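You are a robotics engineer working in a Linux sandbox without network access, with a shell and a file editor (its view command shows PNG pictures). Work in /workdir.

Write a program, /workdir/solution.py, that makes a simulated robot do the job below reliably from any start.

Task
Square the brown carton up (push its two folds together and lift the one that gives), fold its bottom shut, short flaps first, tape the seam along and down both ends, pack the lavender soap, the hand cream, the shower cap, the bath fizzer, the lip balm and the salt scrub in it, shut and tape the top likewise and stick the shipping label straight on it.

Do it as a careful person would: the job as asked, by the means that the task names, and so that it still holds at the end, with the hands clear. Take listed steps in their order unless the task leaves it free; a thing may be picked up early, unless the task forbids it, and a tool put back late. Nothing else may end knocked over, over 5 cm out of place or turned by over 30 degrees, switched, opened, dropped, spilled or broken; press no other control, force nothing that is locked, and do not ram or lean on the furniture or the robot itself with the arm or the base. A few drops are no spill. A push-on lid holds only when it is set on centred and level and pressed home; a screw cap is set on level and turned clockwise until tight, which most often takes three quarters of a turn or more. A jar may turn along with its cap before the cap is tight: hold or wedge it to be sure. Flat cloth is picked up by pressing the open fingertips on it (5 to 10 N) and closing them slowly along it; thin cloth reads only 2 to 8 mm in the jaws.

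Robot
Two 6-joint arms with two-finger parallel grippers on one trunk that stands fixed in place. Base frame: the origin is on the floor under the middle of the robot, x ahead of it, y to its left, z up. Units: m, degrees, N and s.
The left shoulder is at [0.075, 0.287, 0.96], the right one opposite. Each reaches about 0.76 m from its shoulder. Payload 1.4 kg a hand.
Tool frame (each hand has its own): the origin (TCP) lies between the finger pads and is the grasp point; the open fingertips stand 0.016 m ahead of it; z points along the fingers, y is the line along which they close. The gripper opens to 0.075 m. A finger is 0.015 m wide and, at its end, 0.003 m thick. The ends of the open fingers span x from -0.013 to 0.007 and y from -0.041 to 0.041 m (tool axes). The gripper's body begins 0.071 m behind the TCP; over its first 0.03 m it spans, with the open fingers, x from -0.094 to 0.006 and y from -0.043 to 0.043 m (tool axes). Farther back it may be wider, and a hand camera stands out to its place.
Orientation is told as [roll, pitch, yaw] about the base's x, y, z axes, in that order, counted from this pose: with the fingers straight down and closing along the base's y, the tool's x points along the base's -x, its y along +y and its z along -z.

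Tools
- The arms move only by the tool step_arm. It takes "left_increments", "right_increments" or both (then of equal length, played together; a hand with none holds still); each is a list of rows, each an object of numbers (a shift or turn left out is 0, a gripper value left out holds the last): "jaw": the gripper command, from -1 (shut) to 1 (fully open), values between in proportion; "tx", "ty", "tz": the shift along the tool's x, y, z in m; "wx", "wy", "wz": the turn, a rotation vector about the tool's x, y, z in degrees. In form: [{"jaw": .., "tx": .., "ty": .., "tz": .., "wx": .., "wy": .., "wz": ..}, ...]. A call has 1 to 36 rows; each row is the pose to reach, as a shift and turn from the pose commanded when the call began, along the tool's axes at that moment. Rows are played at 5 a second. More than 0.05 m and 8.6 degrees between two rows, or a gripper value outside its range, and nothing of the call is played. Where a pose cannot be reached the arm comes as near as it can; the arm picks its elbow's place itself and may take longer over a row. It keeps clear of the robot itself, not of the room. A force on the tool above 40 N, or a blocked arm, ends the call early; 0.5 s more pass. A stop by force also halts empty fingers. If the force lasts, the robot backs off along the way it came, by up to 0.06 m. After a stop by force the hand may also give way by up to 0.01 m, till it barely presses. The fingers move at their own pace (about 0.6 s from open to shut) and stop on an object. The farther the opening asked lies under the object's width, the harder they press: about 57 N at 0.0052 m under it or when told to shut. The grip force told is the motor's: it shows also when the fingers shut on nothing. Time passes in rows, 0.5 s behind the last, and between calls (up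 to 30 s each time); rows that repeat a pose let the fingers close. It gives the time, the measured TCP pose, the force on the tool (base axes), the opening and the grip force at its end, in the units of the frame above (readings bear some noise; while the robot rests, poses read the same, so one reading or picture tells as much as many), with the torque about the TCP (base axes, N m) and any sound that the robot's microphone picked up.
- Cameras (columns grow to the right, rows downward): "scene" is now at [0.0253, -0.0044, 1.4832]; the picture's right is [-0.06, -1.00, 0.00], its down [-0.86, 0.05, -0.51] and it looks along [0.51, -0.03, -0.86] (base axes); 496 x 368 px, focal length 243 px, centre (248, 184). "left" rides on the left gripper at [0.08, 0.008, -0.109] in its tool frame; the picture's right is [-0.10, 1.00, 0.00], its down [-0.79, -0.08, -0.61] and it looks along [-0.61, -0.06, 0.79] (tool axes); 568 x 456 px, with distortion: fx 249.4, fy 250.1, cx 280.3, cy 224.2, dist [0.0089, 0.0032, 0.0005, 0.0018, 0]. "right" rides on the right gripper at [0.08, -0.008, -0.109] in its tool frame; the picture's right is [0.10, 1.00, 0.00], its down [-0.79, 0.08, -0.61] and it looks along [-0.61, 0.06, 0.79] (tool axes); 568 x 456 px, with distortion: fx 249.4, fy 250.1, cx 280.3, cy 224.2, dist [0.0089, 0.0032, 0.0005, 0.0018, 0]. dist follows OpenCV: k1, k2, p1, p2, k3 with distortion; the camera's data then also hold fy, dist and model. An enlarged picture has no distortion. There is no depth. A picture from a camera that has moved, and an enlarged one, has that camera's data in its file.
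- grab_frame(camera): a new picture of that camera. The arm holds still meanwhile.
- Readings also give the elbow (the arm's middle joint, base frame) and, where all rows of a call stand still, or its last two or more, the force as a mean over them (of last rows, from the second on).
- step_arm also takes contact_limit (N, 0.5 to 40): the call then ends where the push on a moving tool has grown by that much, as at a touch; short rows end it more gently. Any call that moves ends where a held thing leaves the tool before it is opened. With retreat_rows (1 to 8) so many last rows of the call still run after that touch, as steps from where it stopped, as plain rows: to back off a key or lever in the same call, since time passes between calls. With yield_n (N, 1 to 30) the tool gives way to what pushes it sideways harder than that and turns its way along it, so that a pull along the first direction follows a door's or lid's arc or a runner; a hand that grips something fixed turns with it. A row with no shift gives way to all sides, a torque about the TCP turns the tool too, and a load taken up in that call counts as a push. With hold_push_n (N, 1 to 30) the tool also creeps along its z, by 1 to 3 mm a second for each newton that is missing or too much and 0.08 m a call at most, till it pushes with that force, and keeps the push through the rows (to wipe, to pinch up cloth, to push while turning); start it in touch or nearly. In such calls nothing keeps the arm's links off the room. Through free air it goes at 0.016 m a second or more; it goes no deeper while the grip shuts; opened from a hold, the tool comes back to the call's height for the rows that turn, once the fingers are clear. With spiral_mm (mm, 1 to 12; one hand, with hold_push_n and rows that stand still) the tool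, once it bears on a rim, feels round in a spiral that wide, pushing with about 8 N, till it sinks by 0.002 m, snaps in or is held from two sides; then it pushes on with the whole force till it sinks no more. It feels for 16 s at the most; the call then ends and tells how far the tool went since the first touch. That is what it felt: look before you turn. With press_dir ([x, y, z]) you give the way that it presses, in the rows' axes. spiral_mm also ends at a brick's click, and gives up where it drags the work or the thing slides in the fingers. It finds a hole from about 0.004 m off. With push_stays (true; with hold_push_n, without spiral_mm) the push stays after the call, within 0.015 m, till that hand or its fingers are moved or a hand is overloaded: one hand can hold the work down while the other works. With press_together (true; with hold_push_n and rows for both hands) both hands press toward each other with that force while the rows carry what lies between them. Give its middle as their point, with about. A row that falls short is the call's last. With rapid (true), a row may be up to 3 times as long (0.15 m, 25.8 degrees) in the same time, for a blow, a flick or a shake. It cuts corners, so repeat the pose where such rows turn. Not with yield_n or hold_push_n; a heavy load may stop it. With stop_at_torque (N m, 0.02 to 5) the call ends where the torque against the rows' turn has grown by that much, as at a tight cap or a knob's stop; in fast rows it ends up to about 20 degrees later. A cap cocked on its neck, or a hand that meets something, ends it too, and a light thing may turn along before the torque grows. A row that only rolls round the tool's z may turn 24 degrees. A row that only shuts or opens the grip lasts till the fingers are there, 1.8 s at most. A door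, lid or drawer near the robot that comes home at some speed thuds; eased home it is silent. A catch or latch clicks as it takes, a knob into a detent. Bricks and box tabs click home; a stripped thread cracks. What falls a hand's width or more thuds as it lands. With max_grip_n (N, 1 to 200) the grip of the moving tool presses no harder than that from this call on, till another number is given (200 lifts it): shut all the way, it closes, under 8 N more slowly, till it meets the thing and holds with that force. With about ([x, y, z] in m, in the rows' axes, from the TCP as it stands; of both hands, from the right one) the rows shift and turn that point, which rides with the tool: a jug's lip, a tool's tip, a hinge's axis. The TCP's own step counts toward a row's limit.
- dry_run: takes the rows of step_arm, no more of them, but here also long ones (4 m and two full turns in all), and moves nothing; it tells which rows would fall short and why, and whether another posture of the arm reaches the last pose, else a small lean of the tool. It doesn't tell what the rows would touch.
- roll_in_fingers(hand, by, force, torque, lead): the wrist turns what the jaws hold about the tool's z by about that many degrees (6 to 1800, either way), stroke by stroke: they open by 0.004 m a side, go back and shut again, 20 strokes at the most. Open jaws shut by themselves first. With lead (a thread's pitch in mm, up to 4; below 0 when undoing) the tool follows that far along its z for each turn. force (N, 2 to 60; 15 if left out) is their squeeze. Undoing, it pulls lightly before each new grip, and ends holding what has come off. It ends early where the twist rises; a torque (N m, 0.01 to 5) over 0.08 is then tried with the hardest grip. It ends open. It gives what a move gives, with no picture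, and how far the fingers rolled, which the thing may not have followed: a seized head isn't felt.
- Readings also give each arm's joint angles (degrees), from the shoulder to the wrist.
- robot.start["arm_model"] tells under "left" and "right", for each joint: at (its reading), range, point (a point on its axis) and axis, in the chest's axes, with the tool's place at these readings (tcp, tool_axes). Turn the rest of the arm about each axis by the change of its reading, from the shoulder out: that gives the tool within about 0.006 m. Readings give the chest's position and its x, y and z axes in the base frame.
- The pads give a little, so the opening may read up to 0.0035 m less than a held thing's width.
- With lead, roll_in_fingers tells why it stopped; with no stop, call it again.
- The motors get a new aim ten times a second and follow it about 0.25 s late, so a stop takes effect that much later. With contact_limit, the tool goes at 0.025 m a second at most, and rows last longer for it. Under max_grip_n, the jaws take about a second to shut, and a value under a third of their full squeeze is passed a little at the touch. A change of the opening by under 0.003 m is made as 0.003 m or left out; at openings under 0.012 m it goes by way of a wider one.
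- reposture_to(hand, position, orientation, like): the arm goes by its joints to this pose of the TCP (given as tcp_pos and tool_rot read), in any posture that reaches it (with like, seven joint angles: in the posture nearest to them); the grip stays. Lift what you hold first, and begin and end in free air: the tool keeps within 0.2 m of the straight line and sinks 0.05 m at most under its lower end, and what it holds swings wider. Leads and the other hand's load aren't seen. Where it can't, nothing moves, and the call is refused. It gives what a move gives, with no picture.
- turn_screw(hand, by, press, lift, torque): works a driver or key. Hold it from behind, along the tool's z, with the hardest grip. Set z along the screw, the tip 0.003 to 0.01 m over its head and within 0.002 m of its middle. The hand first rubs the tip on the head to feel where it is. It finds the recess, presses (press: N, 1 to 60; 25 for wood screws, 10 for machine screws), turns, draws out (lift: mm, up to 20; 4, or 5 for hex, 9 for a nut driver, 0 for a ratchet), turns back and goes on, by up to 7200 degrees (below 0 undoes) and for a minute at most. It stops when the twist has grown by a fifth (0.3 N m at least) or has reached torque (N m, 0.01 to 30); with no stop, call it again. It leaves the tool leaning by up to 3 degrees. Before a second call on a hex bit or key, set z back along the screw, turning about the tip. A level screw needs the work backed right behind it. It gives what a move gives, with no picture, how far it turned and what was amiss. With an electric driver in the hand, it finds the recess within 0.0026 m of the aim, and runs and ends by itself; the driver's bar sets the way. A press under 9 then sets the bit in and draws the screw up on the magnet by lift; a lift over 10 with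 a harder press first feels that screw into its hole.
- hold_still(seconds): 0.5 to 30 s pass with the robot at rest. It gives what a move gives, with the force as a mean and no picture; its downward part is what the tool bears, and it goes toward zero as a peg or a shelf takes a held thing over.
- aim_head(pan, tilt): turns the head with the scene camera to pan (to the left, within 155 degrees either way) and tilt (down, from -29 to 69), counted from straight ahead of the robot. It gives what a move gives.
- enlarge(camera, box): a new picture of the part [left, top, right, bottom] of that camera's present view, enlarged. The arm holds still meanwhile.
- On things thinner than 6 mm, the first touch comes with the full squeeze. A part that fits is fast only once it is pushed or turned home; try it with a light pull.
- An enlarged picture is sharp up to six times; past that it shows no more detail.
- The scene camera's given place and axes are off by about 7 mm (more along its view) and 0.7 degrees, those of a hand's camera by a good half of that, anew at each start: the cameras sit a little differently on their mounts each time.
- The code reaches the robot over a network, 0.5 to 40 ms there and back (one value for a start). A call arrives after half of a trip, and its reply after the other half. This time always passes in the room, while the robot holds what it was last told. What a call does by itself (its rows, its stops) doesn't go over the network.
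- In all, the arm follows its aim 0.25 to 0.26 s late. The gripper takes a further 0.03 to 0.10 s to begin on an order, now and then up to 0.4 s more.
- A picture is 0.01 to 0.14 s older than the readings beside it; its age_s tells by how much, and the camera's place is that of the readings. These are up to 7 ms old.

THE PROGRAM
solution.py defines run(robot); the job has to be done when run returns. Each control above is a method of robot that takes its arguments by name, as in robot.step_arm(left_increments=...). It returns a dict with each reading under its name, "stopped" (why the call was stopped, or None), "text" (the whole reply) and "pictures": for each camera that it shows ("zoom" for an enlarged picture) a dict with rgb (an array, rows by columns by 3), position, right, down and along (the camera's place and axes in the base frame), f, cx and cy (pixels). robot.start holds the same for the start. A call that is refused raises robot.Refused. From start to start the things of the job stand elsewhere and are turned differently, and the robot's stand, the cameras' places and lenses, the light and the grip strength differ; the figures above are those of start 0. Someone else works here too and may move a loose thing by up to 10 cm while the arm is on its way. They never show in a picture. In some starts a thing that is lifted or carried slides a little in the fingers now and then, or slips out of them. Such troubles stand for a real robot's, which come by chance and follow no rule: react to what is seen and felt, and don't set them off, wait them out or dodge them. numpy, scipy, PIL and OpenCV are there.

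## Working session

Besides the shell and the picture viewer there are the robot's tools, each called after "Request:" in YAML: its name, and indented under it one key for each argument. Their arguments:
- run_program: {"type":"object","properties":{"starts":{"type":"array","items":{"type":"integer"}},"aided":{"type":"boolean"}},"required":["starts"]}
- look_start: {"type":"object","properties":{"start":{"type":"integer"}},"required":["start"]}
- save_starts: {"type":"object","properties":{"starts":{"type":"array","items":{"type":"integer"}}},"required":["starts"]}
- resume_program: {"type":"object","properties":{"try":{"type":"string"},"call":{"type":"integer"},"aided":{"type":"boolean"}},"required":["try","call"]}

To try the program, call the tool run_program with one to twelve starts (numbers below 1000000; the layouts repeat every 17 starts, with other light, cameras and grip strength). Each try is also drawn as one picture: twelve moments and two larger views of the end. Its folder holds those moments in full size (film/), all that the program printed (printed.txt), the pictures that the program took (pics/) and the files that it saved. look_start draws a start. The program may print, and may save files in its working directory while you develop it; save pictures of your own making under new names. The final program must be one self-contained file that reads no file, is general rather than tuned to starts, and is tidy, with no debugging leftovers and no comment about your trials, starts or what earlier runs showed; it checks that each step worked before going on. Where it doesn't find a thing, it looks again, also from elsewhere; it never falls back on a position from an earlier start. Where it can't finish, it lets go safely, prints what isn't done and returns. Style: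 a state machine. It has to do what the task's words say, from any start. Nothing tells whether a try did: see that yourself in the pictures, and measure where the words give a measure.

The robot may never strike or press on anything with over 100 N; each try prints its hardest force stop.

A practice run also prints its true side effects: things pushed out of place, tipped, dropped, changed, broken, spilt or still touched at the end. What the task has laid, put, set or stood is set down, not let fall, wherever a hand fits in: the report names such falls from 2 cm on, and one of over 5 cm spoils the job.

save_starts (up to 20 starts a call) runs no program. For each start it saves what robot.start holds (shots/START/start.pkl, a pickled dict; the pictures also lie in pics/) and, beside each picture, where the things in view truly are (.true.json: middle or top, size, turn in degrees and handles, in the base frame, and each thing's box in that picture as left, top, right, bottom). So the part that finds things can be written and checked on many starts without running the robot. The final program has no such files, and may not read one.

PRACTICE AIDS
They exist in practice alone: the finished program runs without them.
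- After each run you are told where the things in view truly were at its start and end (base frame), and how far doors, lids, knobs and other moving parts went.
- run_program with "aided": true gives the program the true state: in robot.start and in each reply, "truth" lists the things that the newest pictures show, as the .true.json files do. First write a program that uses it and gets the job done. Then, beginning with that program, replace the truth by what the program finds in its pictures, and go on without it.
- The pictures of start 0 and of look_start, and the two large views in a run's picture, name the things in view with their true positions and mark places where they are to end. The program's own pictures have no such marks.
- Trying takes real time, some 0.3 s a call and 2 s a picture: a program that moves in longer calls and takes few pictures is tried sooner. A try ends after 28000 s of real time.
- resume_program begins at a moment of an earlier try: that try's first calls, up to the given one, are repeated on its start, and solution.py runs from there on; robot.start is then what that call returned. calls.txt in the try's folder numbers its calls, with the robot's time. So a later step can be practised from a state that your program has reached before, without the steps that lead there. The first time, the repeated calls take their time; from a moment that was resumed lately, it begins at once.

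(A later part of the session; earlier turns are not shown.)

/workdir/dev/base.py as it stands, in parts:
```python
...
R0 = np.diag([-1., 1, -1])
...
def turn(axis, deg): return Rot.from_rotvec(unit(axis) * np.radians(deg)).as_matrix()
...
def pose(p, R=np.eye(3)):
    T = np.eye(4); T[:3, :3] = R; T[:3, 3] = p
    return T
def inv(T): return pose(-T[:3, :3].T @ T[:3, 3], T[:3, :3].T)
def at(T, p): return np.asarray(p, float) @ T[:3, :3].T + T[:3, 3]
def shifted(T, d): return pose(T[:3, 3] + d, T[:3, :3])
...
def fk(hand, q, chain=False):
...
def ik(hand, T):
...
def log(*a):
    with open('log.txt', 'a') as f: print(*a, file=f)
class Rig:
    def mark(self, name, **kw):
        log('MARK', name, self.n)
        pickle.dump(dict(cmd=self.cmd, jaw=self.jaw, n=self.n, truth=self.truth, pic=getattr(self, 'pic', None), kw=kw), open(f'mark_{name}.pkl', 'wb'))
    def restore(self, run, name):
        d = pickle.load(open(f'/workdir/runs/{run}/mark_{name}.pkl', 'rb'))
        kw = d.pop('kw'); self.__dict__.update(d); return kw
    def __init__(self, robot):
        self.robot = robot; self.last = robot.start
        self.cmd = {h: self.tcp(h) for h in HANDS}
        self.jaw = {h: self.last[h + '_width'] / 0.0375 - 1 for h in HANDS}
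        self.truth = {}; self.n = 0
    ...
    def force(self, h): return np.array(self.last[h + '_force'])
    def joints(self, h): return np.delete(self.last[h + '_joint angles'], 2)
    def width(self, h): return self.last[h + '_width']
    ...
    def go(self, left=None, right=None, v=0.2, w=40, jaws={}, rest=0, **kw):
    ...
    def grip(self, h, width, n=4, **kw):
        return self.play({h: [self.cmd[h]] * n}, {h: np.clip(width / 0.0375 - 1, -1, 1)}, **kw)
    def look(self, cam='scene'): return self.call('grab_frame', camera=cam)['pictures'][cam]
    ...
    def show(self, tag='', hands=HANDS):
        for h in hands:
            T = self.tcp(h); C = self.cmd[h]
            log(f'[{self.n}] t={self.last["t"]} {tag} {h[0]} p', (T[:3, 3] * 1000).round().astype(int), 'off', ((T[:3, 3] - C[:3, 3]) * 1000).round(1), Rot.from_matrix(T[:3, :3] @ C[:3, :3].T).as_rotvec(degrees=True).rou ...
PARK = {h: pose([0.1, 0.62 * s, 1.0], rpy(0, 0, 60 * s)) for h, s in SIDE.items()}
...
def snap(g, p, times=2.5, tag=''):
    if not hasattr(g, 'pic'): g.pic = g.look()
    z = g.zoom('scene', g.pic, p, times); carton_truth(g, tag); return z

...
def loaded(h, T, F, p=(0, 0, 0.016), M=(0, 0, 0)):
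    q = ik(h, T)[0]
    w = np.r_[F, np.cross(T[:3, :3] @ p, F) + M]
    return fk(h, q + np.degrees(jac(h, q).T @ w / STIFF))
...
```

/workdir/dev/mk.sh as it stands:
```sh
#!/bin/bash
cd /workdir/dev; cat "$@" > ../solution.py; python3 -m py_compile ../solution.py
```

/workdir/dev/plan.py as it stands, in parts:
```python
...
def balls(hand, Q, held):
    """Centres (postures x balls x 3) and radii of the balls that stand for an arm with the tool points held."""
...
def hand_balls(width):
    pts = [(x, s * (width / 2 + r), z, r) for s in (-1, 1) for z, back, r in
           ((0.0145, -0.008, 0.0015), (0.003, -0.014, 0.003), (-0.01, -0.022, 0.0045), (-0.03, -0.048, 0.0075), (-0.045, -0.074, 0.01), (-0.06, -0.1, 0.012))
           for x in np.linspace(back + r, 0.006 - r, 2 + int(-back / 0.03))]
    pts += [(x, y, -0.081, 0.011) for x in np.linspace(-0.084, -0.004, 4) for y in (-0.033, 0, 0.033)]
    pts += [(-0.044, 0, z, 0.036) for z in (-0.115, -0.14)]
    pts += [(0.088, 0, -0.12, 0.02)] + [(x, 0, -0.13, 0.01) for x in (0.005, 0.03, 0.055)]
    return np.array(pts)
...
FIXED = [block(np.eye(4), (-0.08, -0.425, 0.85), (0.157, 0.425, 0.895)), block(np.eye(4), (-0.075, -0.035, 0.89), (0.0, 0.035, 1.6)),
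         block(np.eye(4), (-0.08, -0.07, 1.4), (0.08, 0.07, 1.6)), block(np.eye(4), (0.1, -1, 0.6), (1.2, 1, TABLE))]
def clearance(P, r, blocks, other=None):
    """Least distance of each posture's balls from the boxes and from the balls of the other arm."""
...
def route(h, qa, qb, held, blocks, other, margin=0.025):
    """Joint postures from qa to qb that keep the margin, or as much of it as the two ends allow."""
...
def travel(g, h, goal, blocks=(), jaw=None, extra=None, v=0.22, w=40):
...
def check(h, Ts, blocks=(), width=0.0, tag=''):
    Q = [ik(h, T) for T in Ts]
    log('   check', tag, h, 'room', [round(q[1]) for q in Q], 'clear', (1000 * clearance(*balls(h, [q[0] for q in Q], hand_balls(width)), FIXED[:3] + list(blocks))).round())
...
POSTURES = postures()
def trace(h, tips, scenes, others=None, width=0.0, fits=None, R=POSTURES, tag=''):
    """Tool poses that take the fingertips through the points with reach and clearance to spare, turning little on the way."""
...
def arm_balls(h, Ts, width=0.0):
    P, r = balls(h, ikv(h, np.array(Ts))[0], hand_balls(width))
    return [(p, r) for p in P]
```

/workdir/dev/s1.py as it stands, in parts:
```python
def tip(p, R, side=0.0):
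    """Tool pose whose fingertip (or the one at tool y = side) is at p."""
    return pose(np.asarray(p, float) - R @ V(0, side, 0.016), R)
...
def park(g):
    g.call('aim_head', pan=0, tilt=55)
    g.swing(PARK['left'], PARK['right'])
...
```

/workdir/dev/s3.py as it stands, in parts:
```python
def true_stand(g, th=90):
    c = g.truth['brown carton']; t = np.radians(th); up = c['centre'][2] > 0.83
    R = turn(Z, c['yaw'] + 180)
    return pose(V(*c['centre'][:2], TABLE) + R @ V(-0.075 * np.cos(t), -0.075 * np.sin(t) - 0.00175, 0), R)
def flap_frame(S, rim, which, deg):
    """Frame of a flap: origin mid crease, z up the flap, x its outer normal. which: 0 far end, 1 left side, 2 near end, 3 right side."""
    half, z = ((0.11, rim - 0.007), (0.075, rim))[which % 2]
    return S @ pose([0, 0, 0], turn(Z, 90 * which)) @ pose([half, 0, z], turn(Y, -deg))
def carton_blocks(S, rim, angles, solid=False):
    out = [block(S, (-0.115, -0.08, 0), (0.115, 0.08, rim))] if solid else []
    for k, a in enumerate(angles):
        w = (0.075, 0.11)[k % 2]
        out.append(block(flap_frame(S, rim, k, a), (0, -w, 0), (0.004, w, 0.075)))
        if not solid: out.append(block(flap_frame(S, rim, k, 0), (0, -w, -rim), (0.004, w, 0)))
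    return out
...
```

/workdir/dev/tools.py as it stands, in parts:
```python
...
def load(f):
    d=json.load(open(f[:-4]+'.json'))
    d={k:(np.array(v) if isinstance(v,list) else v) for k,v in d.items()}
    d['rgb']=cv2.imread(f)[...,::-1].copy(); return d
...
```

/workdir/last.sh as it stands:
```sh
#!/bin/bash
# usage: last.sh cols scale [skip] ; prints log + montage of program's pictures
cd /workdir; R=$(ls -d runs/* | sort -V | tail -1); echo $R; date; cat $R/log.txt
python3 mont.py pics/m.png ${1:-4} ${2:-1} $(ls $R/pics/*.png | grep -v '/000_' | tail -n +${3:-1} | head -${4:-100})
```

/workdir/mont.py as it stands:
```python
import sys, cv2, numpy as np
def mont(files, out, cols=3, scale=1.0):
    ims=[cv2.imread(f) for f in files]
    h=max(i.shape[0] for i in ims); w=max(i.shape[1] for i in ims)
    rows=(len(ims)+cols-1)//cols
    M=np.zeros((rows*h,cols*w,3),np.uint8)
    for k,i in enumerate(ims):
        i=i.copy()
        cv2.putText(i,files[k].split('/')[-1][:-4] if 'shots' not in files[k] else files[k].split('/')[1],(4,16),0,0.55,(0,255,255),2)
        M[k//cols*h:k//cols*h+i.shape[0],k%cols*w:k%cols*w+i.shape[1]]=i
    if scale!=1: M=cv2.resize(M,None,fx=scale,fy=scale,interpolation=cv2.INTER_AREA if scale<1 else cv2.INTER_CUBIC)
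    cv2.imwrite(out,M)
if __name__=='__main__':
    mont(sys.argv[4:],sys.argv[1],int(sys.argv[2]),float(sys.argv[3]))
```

View /workdir/pics/m.png

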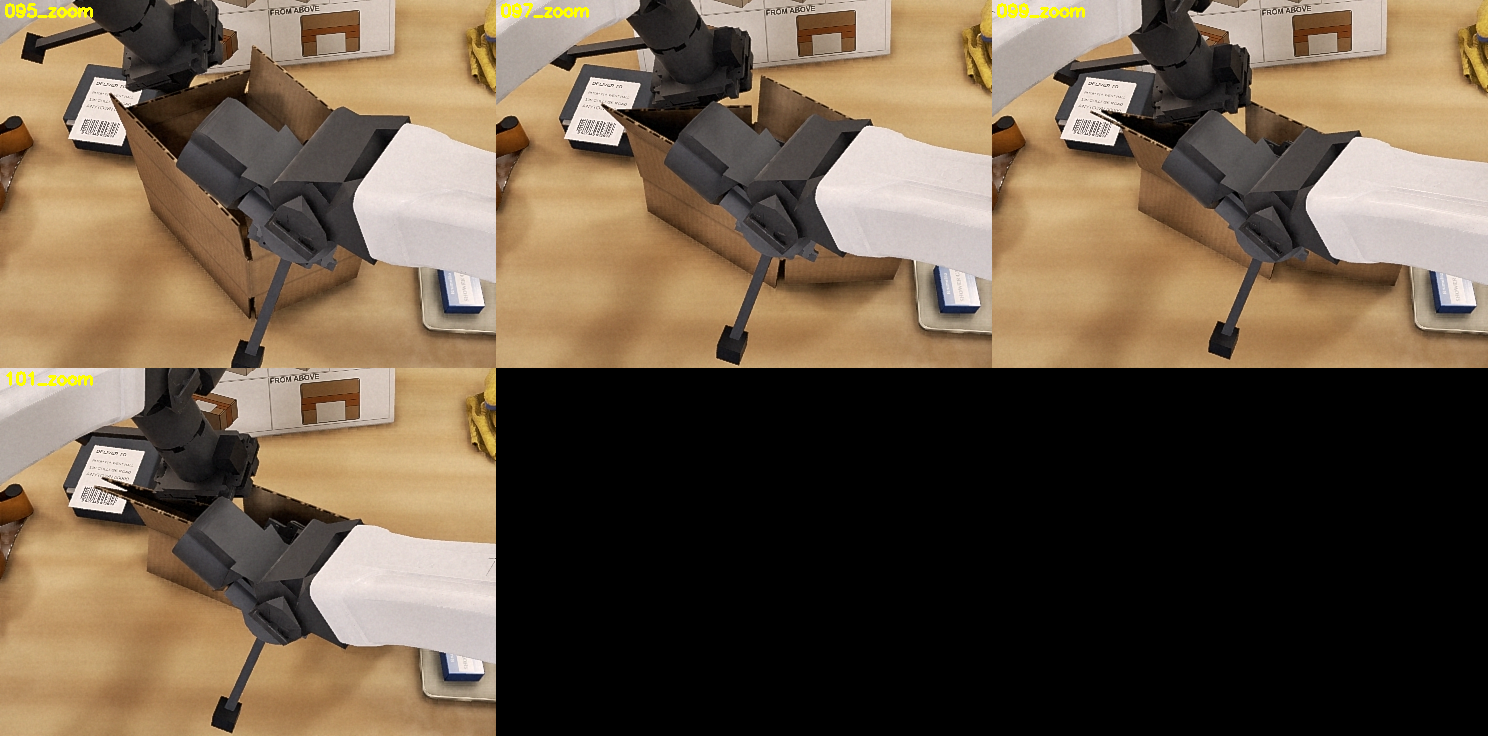

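```bash
cd /workdir/dev
python3 - <<'E'
s=open('base.py').read()
s=s.replace("    def __init__(self, robot):","""    def back(self, run, n):
        def each(name):
            with open(f'/workdir/runs/{run}/{name}.pkl', 'rb') as f:
                while True:
                    try: yield pickle.load(f)
                    except EOFError: return
        for k, cmd, r in each('rec'):
            if k <= n: self.cmd = cmd
        for k, name, things in each('truth'):
            if k <= n: self.truth.update({t['name']: t for t in things})
        self.n = n
    def __init__(self, robot):""")
s=s.replace("'F', self.force(h), 'w', self.width(h))","'F', self.force(h), 'M', self.last[h + '_wrist_torque'], 'w', self.width(h))")
open('base.py','w').write(s)
E
cat > e16.py <<'E'
def run(robot):
    g=Rig(robot); g.back('027_start11',64); g.pic=g.look(); S=true_stand(g,73.7); rim=0.176
    S=S@pose([0.075*np.cos(np.radians(73.7))*-1,-0.003,0])
    g.go(None,shifted(g.cmd['right'],Z*0.003),v=0.03); g.show('held')
    steps=(-40,-15,5,20,40,60,80,100,120,140)
    tips=[at(flap_frame(S,rim,0,a),[0.005,-0.035,0.06]) for a in steps]
    scenes=[carton_blocks(S,rim,[a+25 if a<50 else a+5,0,0,0]) for a in steps]
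    P=trace('left',tips,scenes,arm_balls('right',[g.cmd['right']]))
    travel(g,'left',P[0],carton_blocks(S,rim,(-15,0,0,0),True),jaw=-1)
    for k in range(1,len(steps)):
        g.go(P[k],v=0.06,rest=1); g.show(str(steps[k])); snap(g,at(S,[0,0,rim]))
    g.go(P[8:3:-1],v=0.08); snap(g,at(S,[0,0,rim])); g.mark('one')
E
./mk.sh base.py plan.py s1.py s2.py s3.py e16.py
```

```text
(no output)
```

Request:
resume_program:
  try: "027_start11"
  call: 64
  aided: true

```text
start 11: the program ran to its end; ended at 100 s after 23 calls; force stops 0; side effects: pc carton back bottom is still touched; picture: runs/030_start11/film.png
truly, at the start (base frame, m): lavender soap middle [0.336, -0.424, 0.758], turned -1.0 degrees; brown carton inside top [0.382, 0.14, 0.818], turned -79.0 degrees; hand cream middle [0.356, -0.34, 0.759], turned -7.0 degrees; shower cap middle [0.342, -0.254, 0.757], turned -1.0 degrees; bath fizzer middle [0.457, -0.262, 0.762], turned -7.0 degrees; lip balm middle [0.459, -0.347, 0.754], turned -4.0 degrees; salt scrub middle [0.441, -0.428, 0.762], turned -4.0 degrees; shipping label middle [0.589, 0.221, 0.815], turned -99.0 degrees; brown carton front bottom flap middle [0.339, 0.132, 0.742], turned to 0.0 degrees (shut 90.0, open 0.0); brown carton back bottom flap middle [0.367, -0.015, 0.751], turned to 0.0 degrees (shut 90.0, open 0.0); brown carton left bottom flap middle [0.336, 0.167, 0.748], turned to 0.0 degrees (shut 90.0, open 0.0); brown carton right bottom flap middle [0.377, -0.049, 0.744], turned to -0.0 degrees (shut 90.0, open 0.0); gift tray middle [0.391, -0.342, 0.745], turned -4.0 degrees; brown carton back wall middle [0.454, 0.001, 0.751], turned to 178.0 degrees (shut 90.0, open 0.0); brown carton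 left wall middle [0.419, 0.183, 0.748], turned to 2.0 degrees (shut 90.0, open 0.0); brown carton right wall middle [0.461, -0.034, 0.744], turned to 2.0 degrees (shut 90.0, open 0.0)
truly, at the end (base frame, m): brown carton middle [0.338, 0.083, 0.866], turned -145.0 degrees; brown carton inside top [0.382, 0.02, 0.911], turned -145.0 degrees; hand cream middle [0.356, -0.34, 0.759], turned -7.0 degrees; shower cap middle [0.342, -0.254, 0.757], turned -1.0 degrees; bath fizzer middle [0.457, -0.262, 0.762], turned -7.0 degrees; lip balm middle [0.459, -0.347, 0.754], turned -4.0 degrees; shipping label middle [0.589, 0.221, 0.815], turned -99.0 degrees; brown carton back bottom flap middle [0.426, -0.043, 0.955], turned to 0.4 degrees (shut 90.0, open 0.0); brown carton left bottom flap middle [0.444, 0.063, 0.924], turned to 72.9 degrees (shut 90.0, open 0.0); brown carton left wall middle [0.474, 0.084, 0.866], turned to 89.6 degrees (shut 90.0, open 0.0); brown carton right bottom flap middle [0.291, -0.045, 0.951], turned to -0.0 degrees (shut 90.0, open 0.0); brown carton back wall middle [0.426, -0.044, 0.866], turned to 90.4 degrees (shut 90.0, open 0.0); brown carton front bottom flap middle [0.338, 0.082, 0.955], turned to 0.2 degrees (shut 90.0, open 0.0); brown carton right wall middle [0.291, -0.045, 0.866], turned to 89.6 degrees (shut 90.0, open 0.0); brown carton left top flap middle [0.473, 0.083, 0.782], turned to 0.7 degrees (shut 90.0, open 0.0); brown carton back top flap middle [0.426, -0.044, 0.778], turned to -0.1 degrees (shut 90.0, open 0.0)
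truly, parts that move: brown carton front bottom flap turns from 90 (shut) to 0 (open) degrees: 0 at the start, 0 to 0.2 on the way, 0.2 at the end; brown carton back bottom flap turns from 90 (shut) to 0 (open) degrees: 0 at the start, -34.5 to 0.5 on the way, 0.4 at the end; brown carton left bottom flap turns from 90 (shut) to 0 (open) degrees: 0 at the start, 0 to 140 on the way, 72.9 at the end; brown carton right bottom flap turns from 90 (shut) to 0 (open) degrees: -0 at the start, -0 to -0 on the way, -0 at the end; brown carton back wall turns from 90 (shut) to 0 (open) degrees: 178 at the start, 90.4 to 178 on the way, 90.4 at the end; brown carton left wall turns from 90 (shut) to 0 (open) degrees: 2 at the start, 2 to 89.6 on the way, 89.6 at the end; brown carton right wall turns from 90 (shut) to 0 (open) degrees: 2 at the start, 2 to 89.6 on the way, 89.6 at the end; brown carton right top flap turns from 90 (shut) to 0 (open) degrees: -0 at the start, -0 to -0 on the way, -0 at the end
```

```bash
cd /workdir; ./last.sh 4 0.8 3
```

```text
runs/030_start11
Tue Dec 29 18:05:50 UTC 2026
[66] t=82.0 held l p [ 99 622 999] off [-1.4  2.  -1.3] [-0.2 -0.3 -0.1] F [ 0.1  1.1 -1. ] M [0.01, -0.02, 0.01] w 0.0
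[66] t=82.0 held r p [398 -55 991] off [ 3.4 -0.6  3.3] [ 0.1 -0.9 -0.1] F [-0.8 -1.6  5.4] M [-0.03, 0.25, 0.02] w 0.0027
   trace  left 1.5 [(18, 17), (21, 26), (24, 32), (28, 27), (33, 20), (38, 14), (34, 22), (37, 17), (44, 13), (43, 8)]
   travel left 2 0.0 [0.1385 0.0171]
[68] t=88.7 -15 l p [508  71 976] off [-0.4  1.8 -1.5] [-0.   0.1  0. ] F [3.5 0.  1.1] M [-0.03, 0.08, -0.07] w 0.0
[68] t=88.7 -15 r p [398 -55 991] off [ 3.5 -0.5  3.3] [ 0.1 -0.9 -0.1] F [-0.8 -1.3  5.9] M [0.0, 0.18, 0.02] w 0.0027
    :[0.376, 0.102, 0.867]y-145t90 bB=0.4 bT=-0.0 bw=106.3 fB=0.2 inside:[0.42, 0.039, 0.911]y-145t lB=2.1 lT=0.7 lw=73.7 rB=-0.0 rw=73.7
[70] t=89.8 5 l p [498  63 979] off [ 6.5  5.  -2.1] [ 1.  -1.6  0.8] F [6.2 0.8 0.2] M [0.03, -0.07, 0.04] w 0.0
[70] t=89.8 5 r p [398 -56 991] off [ 3.  -0.7  3.2] [ 0.1 -0.8 -0.1] F [-2.7 -2.8  5.5] M [0.22, -0.15, 0.05] w 0.0027
    :[0.364, 0.097, 0.866]y-145t90 bB=0.4 bT=-0.0 bw=101.6 fB=0.2 inside:[0.408, 0.034, 0.911]y-145t lB=6.9 lT=0.7 lw=78.4 rB=-0.0 rw=78.4
[72] t=91.0 20 l p [490  54 979] off [11.4  5.3  0.1] [ 0.8 -2.7  1.2] F [6.6 1.2 0.7] M [-0.04, -0.01, 0.01] w 0.0
[72] t=91.0 20 r p [398 -56 991] off [ 3.  -0.7  3.2] [ 0.  -0.7 -0.1] F [-1.9 -2.6  6.4] M [0.25, -0.24, 0.05] w 0.0027
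    :[0.338, 0.083, 0.866]y-145t90 bB=0.4 bT=-0.0 bw=90.5 fB=0.2 inside:[0.383, 0.02, 0.911]y-145t lB=10.3 lT=0.7 lw=89.5 rB=-0.0 rw=89.5
[74] t=92.1 40 l p [482  43 975] off [18.3  5.2  4.3] [ 0.7 -4.4  2. ] F [7.6 2.7 2.8] M [0.01, -0.06, 0.0] w 0.0
[74] t=92.1 40 r p [398 -56 991] off [ 3.  -0.8  3.2] [ 0.  -0.7 -0.1] F [-2.5 -2.1  6.6] M [0.29, -0.29, 0.01] w 0.0027
    :[0.338, 0.082, 0.866]y-145t90 bB=0.4 bT=-0.0 bw=90.4 fB=0.2 inside:[0.382, 0.02, 0.911]y-145t lB=26.5 lT=0.7 lw=89.6 rB=-0.0 rw=89.6
[76] t=93.3 60 l p [464  31 962] off [12.9  1.5  5.9] [-0.3 -3.3  1.3] F [5.4 1.5 3.5] M [0.02, -0.01, 0.02] w 0.0
[76] t=93.3 60 r p [398 -56 991] off [ 3.  -0.8  3.2] [ 0.  -0.7 -0.1] F [ 0.5 -1.6  6.2] M [0.08, 0.05, 0.03] w 0.0027
    :[0.338, 0.082, 0.866]y-145t90 bB=0.4 bT=-0.0 bw=90.4 fB=0.2 inside:[0.382, 0.02, 0.911]y-145t lB=57.6 lT=0.7 lw=89.6 rB=-0.0 rw=89.6
[78] t=94.4 80 l p [456  22 946] off [12.1 -0.1  8.1] [-1.2 -3.5  0.9] F [-0.5  2.4  2.5] M [0.0, -0.08, 0.01] w 0.0
[78] t=94.4 80 r p [398 -56 991] off [ 3.  -0.8  3.2] [ 0.  -0.7 -0.1] F [-0.3 -0.8  5.9] M [0.01, 0.02, 0.03] w 0.0027
    :[0.338, 0.082, 0.866]y-145t90 bB=0.4 bT=-0.0 bw=90.4 fB=0.2 inside:[0.382, 0.02, 0.911]y-145t lB=79.1 lT=0.7 lw=89.6 rB=-0.0 rw=89.6
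[80] t=95.6 100 l p [452  19 926] off [ 9.1 -2.   9.1] [-1.5 -2.9  0.6] F [1.5 1.8 4.7] M [0.03, -0.07, 0.01] w 0.0
[80] t=95.6 100 r p [398 -56 991] off [ 3.  -0.8  3.1] [ 0.  -0.7 -0.1] F [-0.5 -1.4  6.3] M [-0.02, 0.16, 0.02] w 0.0027
    :[0.338, 0.082, 0.866]y-145t90 bB=0.4 bT=-0.0 bw=90.4 fB=0.2 inside:[0.382, 0.02, 0.911]y-145t lB=101.9 lT=0.7 lw=89.6 rB=-0.0 rw=89.6
[82] t=96.7 120 l p [449  17 904] off [ 3.9 -4.9  6.9] [-2.1 -1.2 -0.2] F [ 0.2 -0.3  3.3] M [-0.04, -0.09, -0.06] w 0.0
[82] t=96.7 120 r p [398 -56 991] off [ 3.  -0.7  3.2] [ 0.  -0.7 -0.1] F [-0.1 -0.7  6.7] M [-0.04, 0.18, 0.03] w 0.0027
    :[0.338, 0.082, 0.866]y-145t90 bB=0.4 bT=-0.0 bw=90.4 fB=0.2 inside:[0.382, 0.02, 0.911]y-145t lB=125.1 lT=0.7 lw=89.6 rB=-0.0 rw=89.6
[84] t=97.9 140 l p [455  20 889] off [ 1.6 -6.2  9.1] [-3.6 -0.2 -0.8] F [-0.5 -0.1  3.5] M [-0.04, 0.0, 0.0] w 0.0
[84] t=97.9 140 r p [398 -56 991] off [ 3.  -0.7  3.1] [ 0.  -0.7 -0.1] F [-0.2 -0.7  6.4] M [-0.01, 0.07, 0.03] w 0.0027
    :[0.338, 0.082, 0.866]y-145t90 bB=0.4 bT=-0.0 bw=90.4 fB=0.2 inside:[0.382, 0.02, 0.911]y-145t lB=140.0 lT=0.7 lw=89.6 rB=-0.0 rw=89.6
    :[0.338, 0.083, 0.866]y-145t90 bB=0.4 bT=-0.1 bw=90.4 fB=0.2 inside:[0.382, 0.02, 0.911]y-145t lB=72.9 lT=0.7 lw=89.6 rB=-0.0 rw=89.6
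MARK one 87
```

View /workdir/pics/m.png

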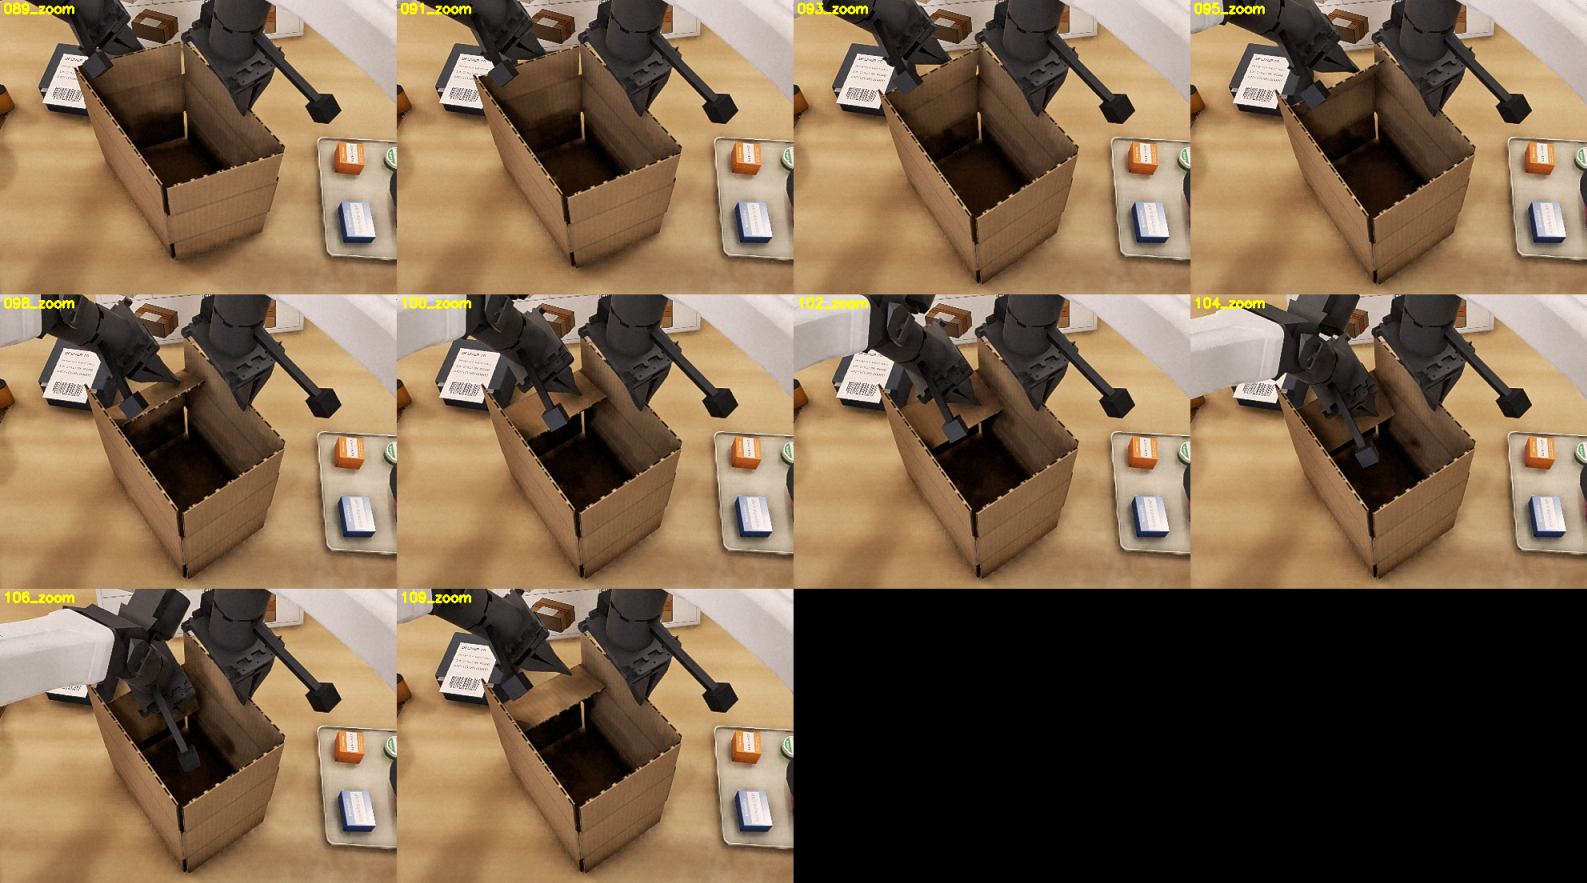

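```bash
cd /workdir/dev
cat > e17.py <<'E'
def run(robot):
    g=Rig(robot); g.restore('030_start11','one'); S=true_stand(g); rim=0.176; C=at(S,[0,0,rim])
    steps=(-25,0,20,40,60,80,100,120,140)
    tips=[at(flap_frame(S,rim,2,a),[0.005-0.008*(0<a<70),0.0,0.06]) for a in steps]
    scenes=[carton_blocks(S,rim,[73,0,a+25 if a<50 else a+5,0]) for a in steps]
    hold=arm_balls('right',[g.cmd['right']])
    P=trace('left',tips,scenes,hold)
    travel(g,'left',P[0],carton_blocks(S,rim,(73,0,0,0),True),jaw=-1)
    g.go(P[1:4],v=0.06,rest=1); g.show('40'); snap(g,C)
    g.go(P[4:],v=0.06,rest=1); g.show('140'); snap(g,C)
    g.go(P[7:3:-1],v=0.08); snap(g,C); g.mark('two')
    steps=(-25,0,20,40,60,80,92)
    tips=[at(flap_frame(S,rim,1,a),[0.005-0.008*(0<a<70),0.06,0.055]) for a in steps]
    scenes=[carton_blocks(S,rim,[90,a+25 if a<50 else a+5,90,0]) for a in steps]
    R=S[:3,:3]@turn(Z,45)@turn(Y,-45)@R0; W=0.075
    sweep=[tip(at(flap_frame(S,rim,3,a),[0.005-0.008*(0<a<70),0.08,0.049]),R,-W/2) for a in steps]
    check('right',sweep,width=W)
    O=[(np.r_[hold[0][0],o[0]],np.r_[hold[0][1],o[1]]) for o in arm_balls('right',sweep[-1:],W)]
    P=trace('left',tips,scenes,O)
    travel(g,'left',P[0],carton_blocks(S,rim,(73,0,73,0),True),jaw=-1)
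    for a,b in ((1,3),(3,4),(4,7)):
        g.go(P[a:b],v=0.06,rest=1); g.show(str(steps[b-1])); snap(g,C)
    g.grip('right',0.03); g.go(None,shifted(g.cmd['right']@pose([0,0,-0.025]),-S[:3,0]*0.01),v=0.06)
    travel(g,'right',sweep[0],carton_blocks(S,rim,(90,90,90,0),True),jaw=1)
    for a,b in ((1,3),(3,4),(4,7)):
        g.go(None,sweep[a:b],v=0.06,rest=1); g.show(str(steps[b-1])); snap(g,C)
    g.go(None,loaded('right',sweep[-1],-Z*18),v=0.03,rest=1)
    g.go(shifted(g.cmd['left'],Z*0.04),v=0.06); g.show('held')
    travel(g,'left',PARK['left'],carton_blocks(S,rim,(90,90,90,90),True)); snap(g,C); g.mark('shut')
E
./mk.sh base.py plan.py s1.py s2.py s3.py e17.py
```

```text
(no output)
```

Request:
resume_program:
  try: "030_start11"
  call: 87
  aided: true

```text
start 11: the program ran to its end; ended at 147 s after 28 calls; force stops 0; side effects: pc carton back bottom is still touched; picture: runs/031_start11/film.png
truly, at the start (base frame, m): lavender soap middle [0.336, -0.424, 0.758], turned -1.0 degrees; brown carton inside top [0.382, 0.14, 0.818], turned -79.0 degrees; hand cream middle [0.356, -0.34, 0.759], turned -7.0 degrees; shower cap middle [0.342, -0.254, 0.757], turned -1.0 degrees; bath fizzer middle [0.457, -0.262, 0.762], turned -7.0 degrees; lip balm middle [0.459, -0.347, 0.754], turned -4.0 degrees; salt scrub middle [0.441, -0.428, 0.762], turned -4.0 degrees; shipping label middle [0.589, 0.221, 0.815], turned -99.0 degrees; brown carton front bottom flap middle [0.339, 0.132, 0.742], turned to 0.0 degrees (shut 90.0, open 0.0); brown carton back bottom flap middle [0.367, -0.015, 0.751], turned to 0.0 degrees (shut 90.0, open 0.0); brown carton left bottom flap middle [0.336, 0.167, 0.748], turned to 0.0 degrees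 (shut 90.0, open 0.0); brown carton right bottom flap middle [0.377, -0.049, 0.744], turned to -0.0 degrees (shut 90.0, open 0.0); gift tray middle [0.391, -0.342, 0.745], turned -4.0 degrees; brown carton back wall middle [0.454, 0.001, 0.751], turned to 178.0 degrees (shut 90.0, open 0.0); brown carton left wall middle [0.419, 0.183, 0.748], turned to 2.0 degrees (shut 90.0, open 0.0); brown carton right wall middle [0.461, -0.034, 0.744], turned to 2.0 degrees (shut 90.0, open 0.0)
truly, at the end (base frame, m): brown carton middle [0.345, 0.09, 0.866], turned -114.0 degrees; brown carton inside top [0.415, 0.06, 0.911], turned -114.0 degrees; hand cream middle [0.356, -0.34, 0.759], turned -7.0 degrees; shower cap middle [0.342, -0.254, 0.757], turned -1.0 degrees; bath fizzer middle [0.457, -0.262, 0.762], turned -7.0 degrees; lip balm middle [0.459, -0.347, 0.754], turned -4.0 degrees; salt scrub middle [0.441, -0.428, 0.762], turned -4.0 degrees; shipping label middle [0.589, 0.221, 0.815], turned -99.0 degrees; brown carton back bottom flap middle [0.483, 0.028, 0.955], turned to 2.6 degrees (shut 90.0, open 0.0); brown carton back wall middle [0.485, 0.028, 0.866], turned to 90.6 degrees (shut 90.0, open 0.0); brown carton left bottom flap middle [0.445, 0.128, 0.925], turned to 72.2 degrees (shut 90.0, open 0.0); brown carton right bottom flap middle [0.372, -0.038, 0.951], turned to 9.4 degrees (shut 90.0, open 0.0); brown carton front bottom flap middle [0.345, 0.09, 0.955], turned to 1.5 degrees (shut 90.0, open 0.0); brown carton right wall middle [0.37, -0.044, 0.866], turned to 89.4 degrees (shut 90.0, open 0.0); brown carton left wall middle [0.46, 0.161, 0.866], turned to 89.4 degrees (shut 90.0, open 0.0); brown carton back top flap middle [0.484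, 0.028, 0.778], turned to 1.1 degrees (shut 90.0, open 0.0)
truly, parts that move: brown carton front bottom flap turns from 90 (shut) to 0 (open) degrees: 0 at the start, -9.1 to 2.8 on the way, 1.5 at the end; brown carton back bottom flap turns from 90 (shut) to 0 (open) degrees: 0 at the start, -4 to 2.6 on the way, 2.6 at the end; brown carton left bottom flap turns from 90 (shut) to 0 (open) degrees: 0 at the start, 0 to 140 on the way, 72.2 at the end; brown carton right bottom flap turns from 90 (shut) to 0 (open) degrees: -0 at the start, -0 to 26 on the way, 9.4 at the end; brown carton back wall turns from 90 (shut) to 0 (open) degrees: 178 at the start, 90 to 178 on the way, 90.6 at the end; brown carton left wall turns from 90 (shut) to 0 (open) degrees: 2 at the start, 2 to 90 on the way, 89.4 at the end; brown carton right wall turns from 90 (shut) to 0 (open) degrees: 2 at the start, 2 to 90 on the way, 89.4 at the end; brown carton back top flap turns from 90 (shut) to 0 (open) degrees: -0 at the start, -0.6 to 1.1 on the way, 1.1 at the end
```

```bash
cd /workdir; ./last.sh 4 0.8 2
```

```text
runs/031_start11
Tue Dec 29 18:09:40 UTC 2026
   trace  left 2.7 [(29, 23), (29, 34), (31, 33), (34, 32), (38, 16), (26, 26), (31, 17), (35, 8), (35, 2)]
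   travel left 5 0.28 [0.026 0.02 ]
   call 89 | left hand out of reach, approached as far as the arm can: row 5 (row 5: the arm would meet the other arm; short by 0.008 m and 6.0 degrees)
[90] t=112.9 40 l p [283 -12 957] off [-37.5   4.3 -10.9] [-12.1   7.4   8.9] F [-7.8 -4.8  6. ] M [0.01, 0.12, -0.02] w 0.0
[90] t=112.9 40 r p [403 -52 991] off [8.  3.1 3. ] [ 1.  -1.8 -1.9] F [ 1.2 -0.4  6.7] M [-0.16, 0.38, -0.39] w 0.0027
    :[0.36, 0.093, 0.866]y-148t90 bB=0.8 bT=-0.6 bw=93.9 fB=-4.9 inside:[0.4, 0.029, 0.911]y-148t lB=72.7 lw=86.1 rB=15.2 rT=-0.0 rw=86.1
[92] t=115.9 140 l p [295 -26 887] off [-31.6 -12.5   5.4] [-12.9   2.1   4.2] F [-8.6 -4.7 26.8] M [2.19, -0.2, -0.46] w 0.0
[92] t=115.9 140 r p [418 -41 991] off [23.4 14.1  3.6] [ 3.6 -5.4 -1.5] F [5.1 1.5 3.4] M [-0.11, 0.38, -0.18] w 0.0027
    :[0.377, 0.107, 0.867]y-147t90 bB=0.3 bT=0.0 bw=95.0 fB=-9.1 fT=1.2 inside:[0.419, 0.043, 0.912]y-147t lB=72.4 rB=26.0 rT=-0.0 rw=85.0
    :[0.375, 0.113, 0.875]y-149t93 bB=1.9 bw=94.2 fB=-5.6 fT=0.5 inside:[0.416, 0.045, 0.915]y-149t lB=72.2 lw=85.8 rB=9.5 rT=-0.0 rw=85.8
MARK two 95
   check  right room [45, 45, 49, 52, 56, 58, 59] clear [131. 132. 133. 133. 133. 132. 132.]
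   trace  left 0.0 [(48, 21), (53, 33), (57, 34), (58, 35), (58, 17), (57, 21), (56, 17)]
   travel left 4 0.04 [0.0052 0.018 ]
[97] t=124.7 20 l p [259  51 961] off [-35.   15.9 -18.1] [-8.5  3.9 10.2] F [-2.9  1.5 -0.4] M [-0.02, -0.08, 0.01] w 0.0
[97] t=124.7 20 r p [414 -41 991] off [18.9 13.5  3.5] [ 3.5 -4.3 -1.1] F [1.8 0.9 2.5] M [0.32, -0.27, -0.09] w 0.0027
    :[0.364, 0.104, 0.866]y-146t90 bB=-0.4 bw=92.6 fB=0.6 fT=0.5 inside:[0.406, 0.04, 0.911]y-146t lB=72.1 lw=87.4 rB=9.5 rT=-0.0 rw=87.4
[99] t=125.9 40 l p [266  41 950] off [-36.5  18.8 -18.5] [-7.8  4.4 10. ] F [-3.2  2.6  2.2] M [-0.05, -0.1, -0.01] w 0.0
[99] t=125.9 40 r p [416 -47 991] off [21.9  7.6  3.6] [ 1.8 -5.2 -0.2] F [ 1.9 -0.8  2.3] M [0.27, -0.33, 0.03] w 0.0027
    :[0.365, 0.092, 0.866]y-145t90 bB=1.9 bw=91.9 fB=2.8 fT=0.3 inside:[0.409, 0.03, 0.911]y-145t lB=72.2 lw=88.1 rB=9.5 rT=-0.0 rw=88.1
[101] t=127.4 92 l p [282  23 924] off [-31.1  15.4  -7.1] [-8.5  2.6 11. ] F [-15.7  14.7  20.1] M [-1.29, -1.2, -0.23] w 0.0
[101] t=127.4 92 r p [429 -63 991] off [34.8 -7.9  3.4] [-1.9 -8.   0.4] F [11.4 -7.9  0.4] M [0.58, 0.61, 0.16] w 0.0032
    :[0.379, 0.07, 0.863]y-144t88 bB=2.4 bw=91.9 fB=2.8 fT=-21.6 inside:[0.424, 0.008, 0.909]y-144t lB=72.2 lw=88.1 rB=9.5 rT=-0.1 rw=88.0
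   travel right 2 0.0 [0.0278 0.0034]
[106] t=133.9 20 l p [284  17 920] off [-29.5   8.7 -11.1] [-9.7  3.  10.3] F [-3.3  0.7  3.6] M [-0.07, -0.24, -0.02] w 0.0
[106] t=133.9 20 r p [454  15 973] off [13.4 -1.4  0.7] [-0.2 -2.9 -0.7] F [5.2 0.7 1.3] M [0.02, -0.11, -0.06] w 0.0751
    :[0.357, 0.084, 0.866]y-124t90 bB=0.2 bw=91.9 fB=2.8 fT=-7.5 inside:[0.421, 0.042, 0.911]y-124t lB=72.2 lw=88.1 rB=9.4 rT=-0.1 rw=88.1
[108] t=135.1 40 l p [283  16 920] off [-29.9   8.5 -11.1] [-9.7  3.1 10.3] F [-2.2  0.7  3.1] M [-0.07, -0.24, 0.01] w 0.0
[108] t=135.1 40 r p [450  28 968] off [17.4  0.4  4.6] [ 0.4 -4.2 -0.7] F [6.  0.3 1.8] M [0.06, -0.1, -0.02] w 0.0751
    :[0.35, 0.087, 0.866]y-119t90 bB=1.2 bw=91.9 fB=2.8 fT=-7.4 inside:[0.417, 0.05, 0.911]y-119t lB=72.2 lw=88.1 rB=9.4 rT=-0.1 rw=88.1
[110] t=136.6 92 l p [283  16 920] off [-30.3   8.5 -11.3] [-9.7  3.2 10.2] F [-1.9  0.   2.2] M [0.02, -0.11, 0.01] w 0.0
[110] t=136.6 92 r p [448  46 955] off [24.1  6.1 24. ] [ 2.6 -7.2 -0.4] F [-1.2 -7.1 20. ] M [-0.83, -0.17, -0.18] w 0.0751
    :[0.343, 0.09, 0.866]y-114t90 bB=2.5 bw=90.0 fB=2.5 fT=-7.1 inside:[0.413, 0.059, 0.911]y-114t lB=72.2 lw=90.0 rB=9.4 rT=-0.1 rw=90.0
[113] t=140.5 held l p [285  25 956] off [-28.4  17.4 -15.4] [-9.1  3.3 10.7] F [-0.8 -0.9 -1.8] M [-0.03, -0.02, 0.02] w 0.0
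[113] t=140.5 held r p [447  42 942] off [43.1 27.4 43.6] [  8.1 -13.1   1.6] F [-3.  -3.1 28.9] M [-1.39, -0.23, -0.12] w 0.0751
   travel left 3 0.54 [0.0333 0.1385]
    :[0.345, 0.09, 0.866]y-114t90 bB=2.6 bT=1.1 bw=90.6 fB=1.5 inside:[0.415, 0.06, 0.911]y-114t lB=72.2 lw=89.4 rB=9.4 rT=-0.1 rw=89.4
MARK shut 115
```

View /workdir/pics/m.png

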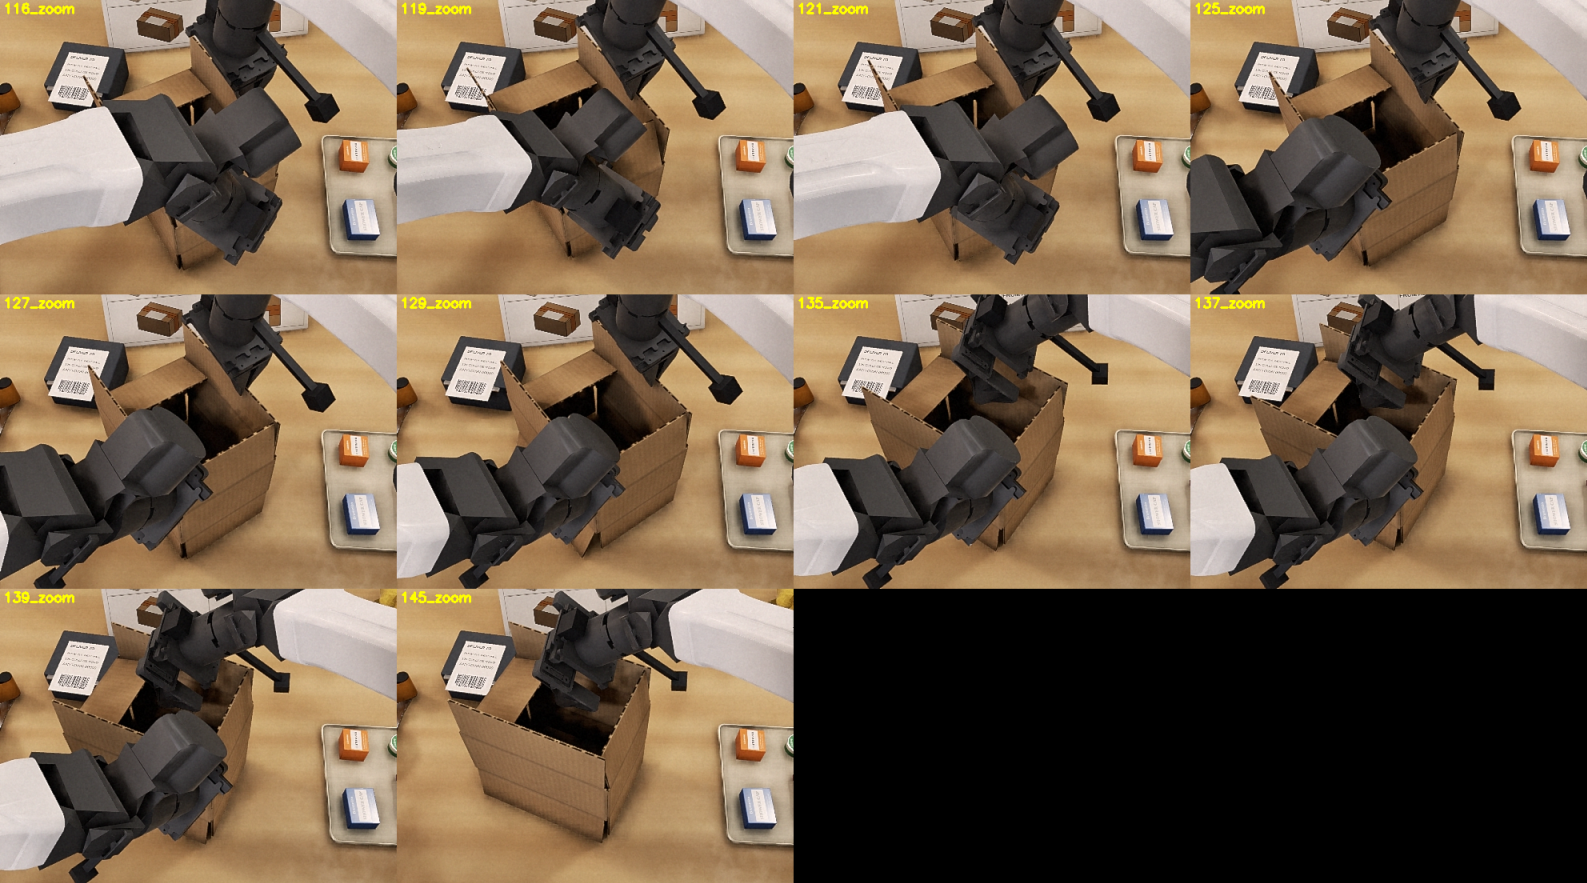

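```bash
cd /workdir/dev; cat > e18.py <<'E'
def run(robot):
    g=Rig(robot); park(g); rng=np.random.default_rng(1); data=[]
    for trial in range(6):
        while True:
            T=tip([rng.uniform(.33,.42),rng.uniform(-.08,0.02),0.95],POSTURES[rng.integers(len(POSTURES))])
            q,room=ik('right',T)
            if room>10 and clearance(*balls('right',q,hand_balls(0.075)),FIXED)[0]>0.04: break
        travel(g,'left',PARK['left']); travel(g,'right',T,jaw=(-1,1)[trial%2])
        wr=g.width('right'); O=balls('right',g.joints('right'),hand_balls(wr)); n=0
        while n<40:
            U=tip([rng.uniform(.25,.5),rng.uniform(-.08,0.15),rng.uniform(.85,1.05)],POSTURES[rng.integers(len(POSTURES))])
            ql,room=ik('left',U)
            if room<10: continue
            B=balls('left',ql,hand_balls(g.width('left')))
            c=clearance(*B,[],(O[0][0],O[1]))[0]
            if not 0.0<c<0.07 or clearance(*B,FIXED)[0]<0.04: continue
            n+=1; qa=ik('left',g.cmd['left'])[0]; way=route('left',qa,ql,hand_balls(0.075),FIXED,(O[0][0],O[1]),0.07)
            if way is None: continue
            Q=[a+(b-a)*s for a,b in zip(way,way[1:]) for s in np.linspace(0,1,7)[1:]][-36:]
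            rows=[]
            for qq in Q:
                D=inv(g.cmd['left'])@fk('left',qq); w=Rot.from_matrix(D[:3,:3]).as_rotvec(degrees=True)
                rows.append(dict(zip(('tx','ty','tz','wx','wy','wz'),map(float,(*D[:3,3],*w)))))
            try: r=robot.dry_run(left_increments=rows)
            except robot.Refused as e: log('ref',e); continue
            data.append((g.joints('right'),wr,ql,g.width('left'),c,len(rows),r['text']))
    pickle.dump(data,open('dry.pkl','wb'))
E
./mk.sh base.py plan.py s1.py s2.py s3.py e18.py
```

```text
(no output)
```

Request:
run_program:
  starts: [11]
  aided: true

```text
start 11: the program ran to its end; ended at 46 s after 254 calls; force stops 0; side effects: none; picture: runs/032_start11/film.png
truly, at the start (base frame, m): lavender soap middle [0.336, -0.424, 0.758], turned -1.0 degrees; brown carton inside top [0.382, 0.14, 0.818], turned -79.0 degrees; hand cream middle [0.356, -0.34, 0.759], turned -7.0 degrees; shower cap middle [0.342, -0.254, 0.757], turned -1.0 degrees; bath fizzer middle [0.457, -0.262, 0.762], turned -7.0 degrees; lip balm middle [0.459, -0.347, 0.754], turned -4.0 degrees; salt scrub middle [0.441, -0.428, 0.762], turned -4.0 degrees; shipping label middle [0.589, 0.221, 0.815], turned -99.0 degrees; brown carton front bottom flap middle [0.339, 0.132, 0.742], turned to 0.0 degrees (shut 90.0, open 0.0); brown carton back bottom flap middle [0.367, -0.015, 0.751], turned to 0.0 degrees (shut 90.0, open 0.0); brown carton left bottom flap middle [0.336, 0.167, 0.748], turned to 0.0 degrees (shut 90.0, open 0.0); brown carton right bottom flap middle [0.377, -0.049, 0.744], turned to -0.0 degrees (shut 90.0, open 0.0); gift tray middle [0.391, -0.342, 0.745], turned -4.0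 degrees; brown carton back wall middle [0.454, 0.001, 0.751], turned to 178.0 degrees (shut 90.0, open 0.0); brown carton left wall middle [0.419, 0.183, 0.748], turned to 2.0 degrees (shut 90.0, open 0.0); brown carton right wall middle [0.461, -0.034, 0.744], turned to 2.0 degrees (shut 90.0, open 0.0)
truly, at the end (base frame, m): hand cream middle [0.356, -0.34, 0.759], turned -7.0 degrees; shower cap middle [0.342, -0.254, 0.757], turned -1.0 degrees; bath fizzer middle [0.457, -0.262, 0.762], turned -7.0 degrees; lip balm middle [0.459, -0.347, 0.754], turned -4.0 degrees; salt scrub middle [0.441, -0.428, 0.762], turned -4.0 degrees; shipping label middle [0.589, 0.221, 0.815], turned -99.0 degrees; brown carton back bottom flap middle [0.367, -0.015, 0.751], turned to 0.0 degrees (shut 90.0, open 0.0); brown carton back wall middle [0.454, 0.001, 0.751], turned to 178.0 degrees (shut 90.0, open 0.0); brown carton back top flap middle [0.541, 0.018, 0.751], turned to 0.0 degrees (shut 90.0, open 0.0); brown carton front bottom flap middle [0.339, 0.132, 0.742], turned to 0.0 degrees (shut 90.0, open 0.0); brown carton left bottom flap middle [0.336, 0.167, 0.748], turned to 0.0 degrees (shut 90.0, open 0.0); brown carton left wall middle [0.419, 0.183, 0.748], turned to 2.0 degrees (shut 90.0, open 0.0); brown carton front top flap middle [0.513, 0.165, 0.742], turned to 0.0 degrees (shut 90.0, open 0.0); brown carton left top flap middle [0.503, 0.199, 0.748], turned to 0.0 degrees (shut 90.0, open 0.0); label feeder middle [0.615, 0.217, 0.777], turned -99.0 degrees; gift tray middle [0.391, -0.342, 0.745], turned -4.0 degrees
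truly, parts that move: brown carton front bottom flap turns from 90 (shut) to 0 (open) degrees: 0 at the start, 0 to 0 on the way, 0 at the end; brown carton back bottom flap turns from 90 (shut) to 0 (open) degrees: 0 at the start, 0 to 0 on the way, 0 at the end; brown carton left bottom flap turns from 90 (shut) to 0 (open) degrees: 0 at the start, 0 to 0 on the way, 0 at the end; brown carton right bottom flap turns from 90 (shut) to 0 (open) degrees: -0 at the start, -0 to -0 on the way, -0 at the end; brown carton back wall turns from 90 (shut) to 0 (open) degrees: 178 at the start, 178 to 178 on the way, 178 at the end; brown carton left wall turns from 90 (shut) to 0 (open) degrees: 2 at the start, 2 to 2 on the way, 2 at the end; brown carton right wall turns from 90 (shut) to 0 (open) degrees: 2 at the start, 2 to 2 on the way, 2 at the end; brown carton back top flap turns from 90 (shut) to 0 (open) degrees: 0 at the start, 0 to 0 on the way, 0 at the end
```

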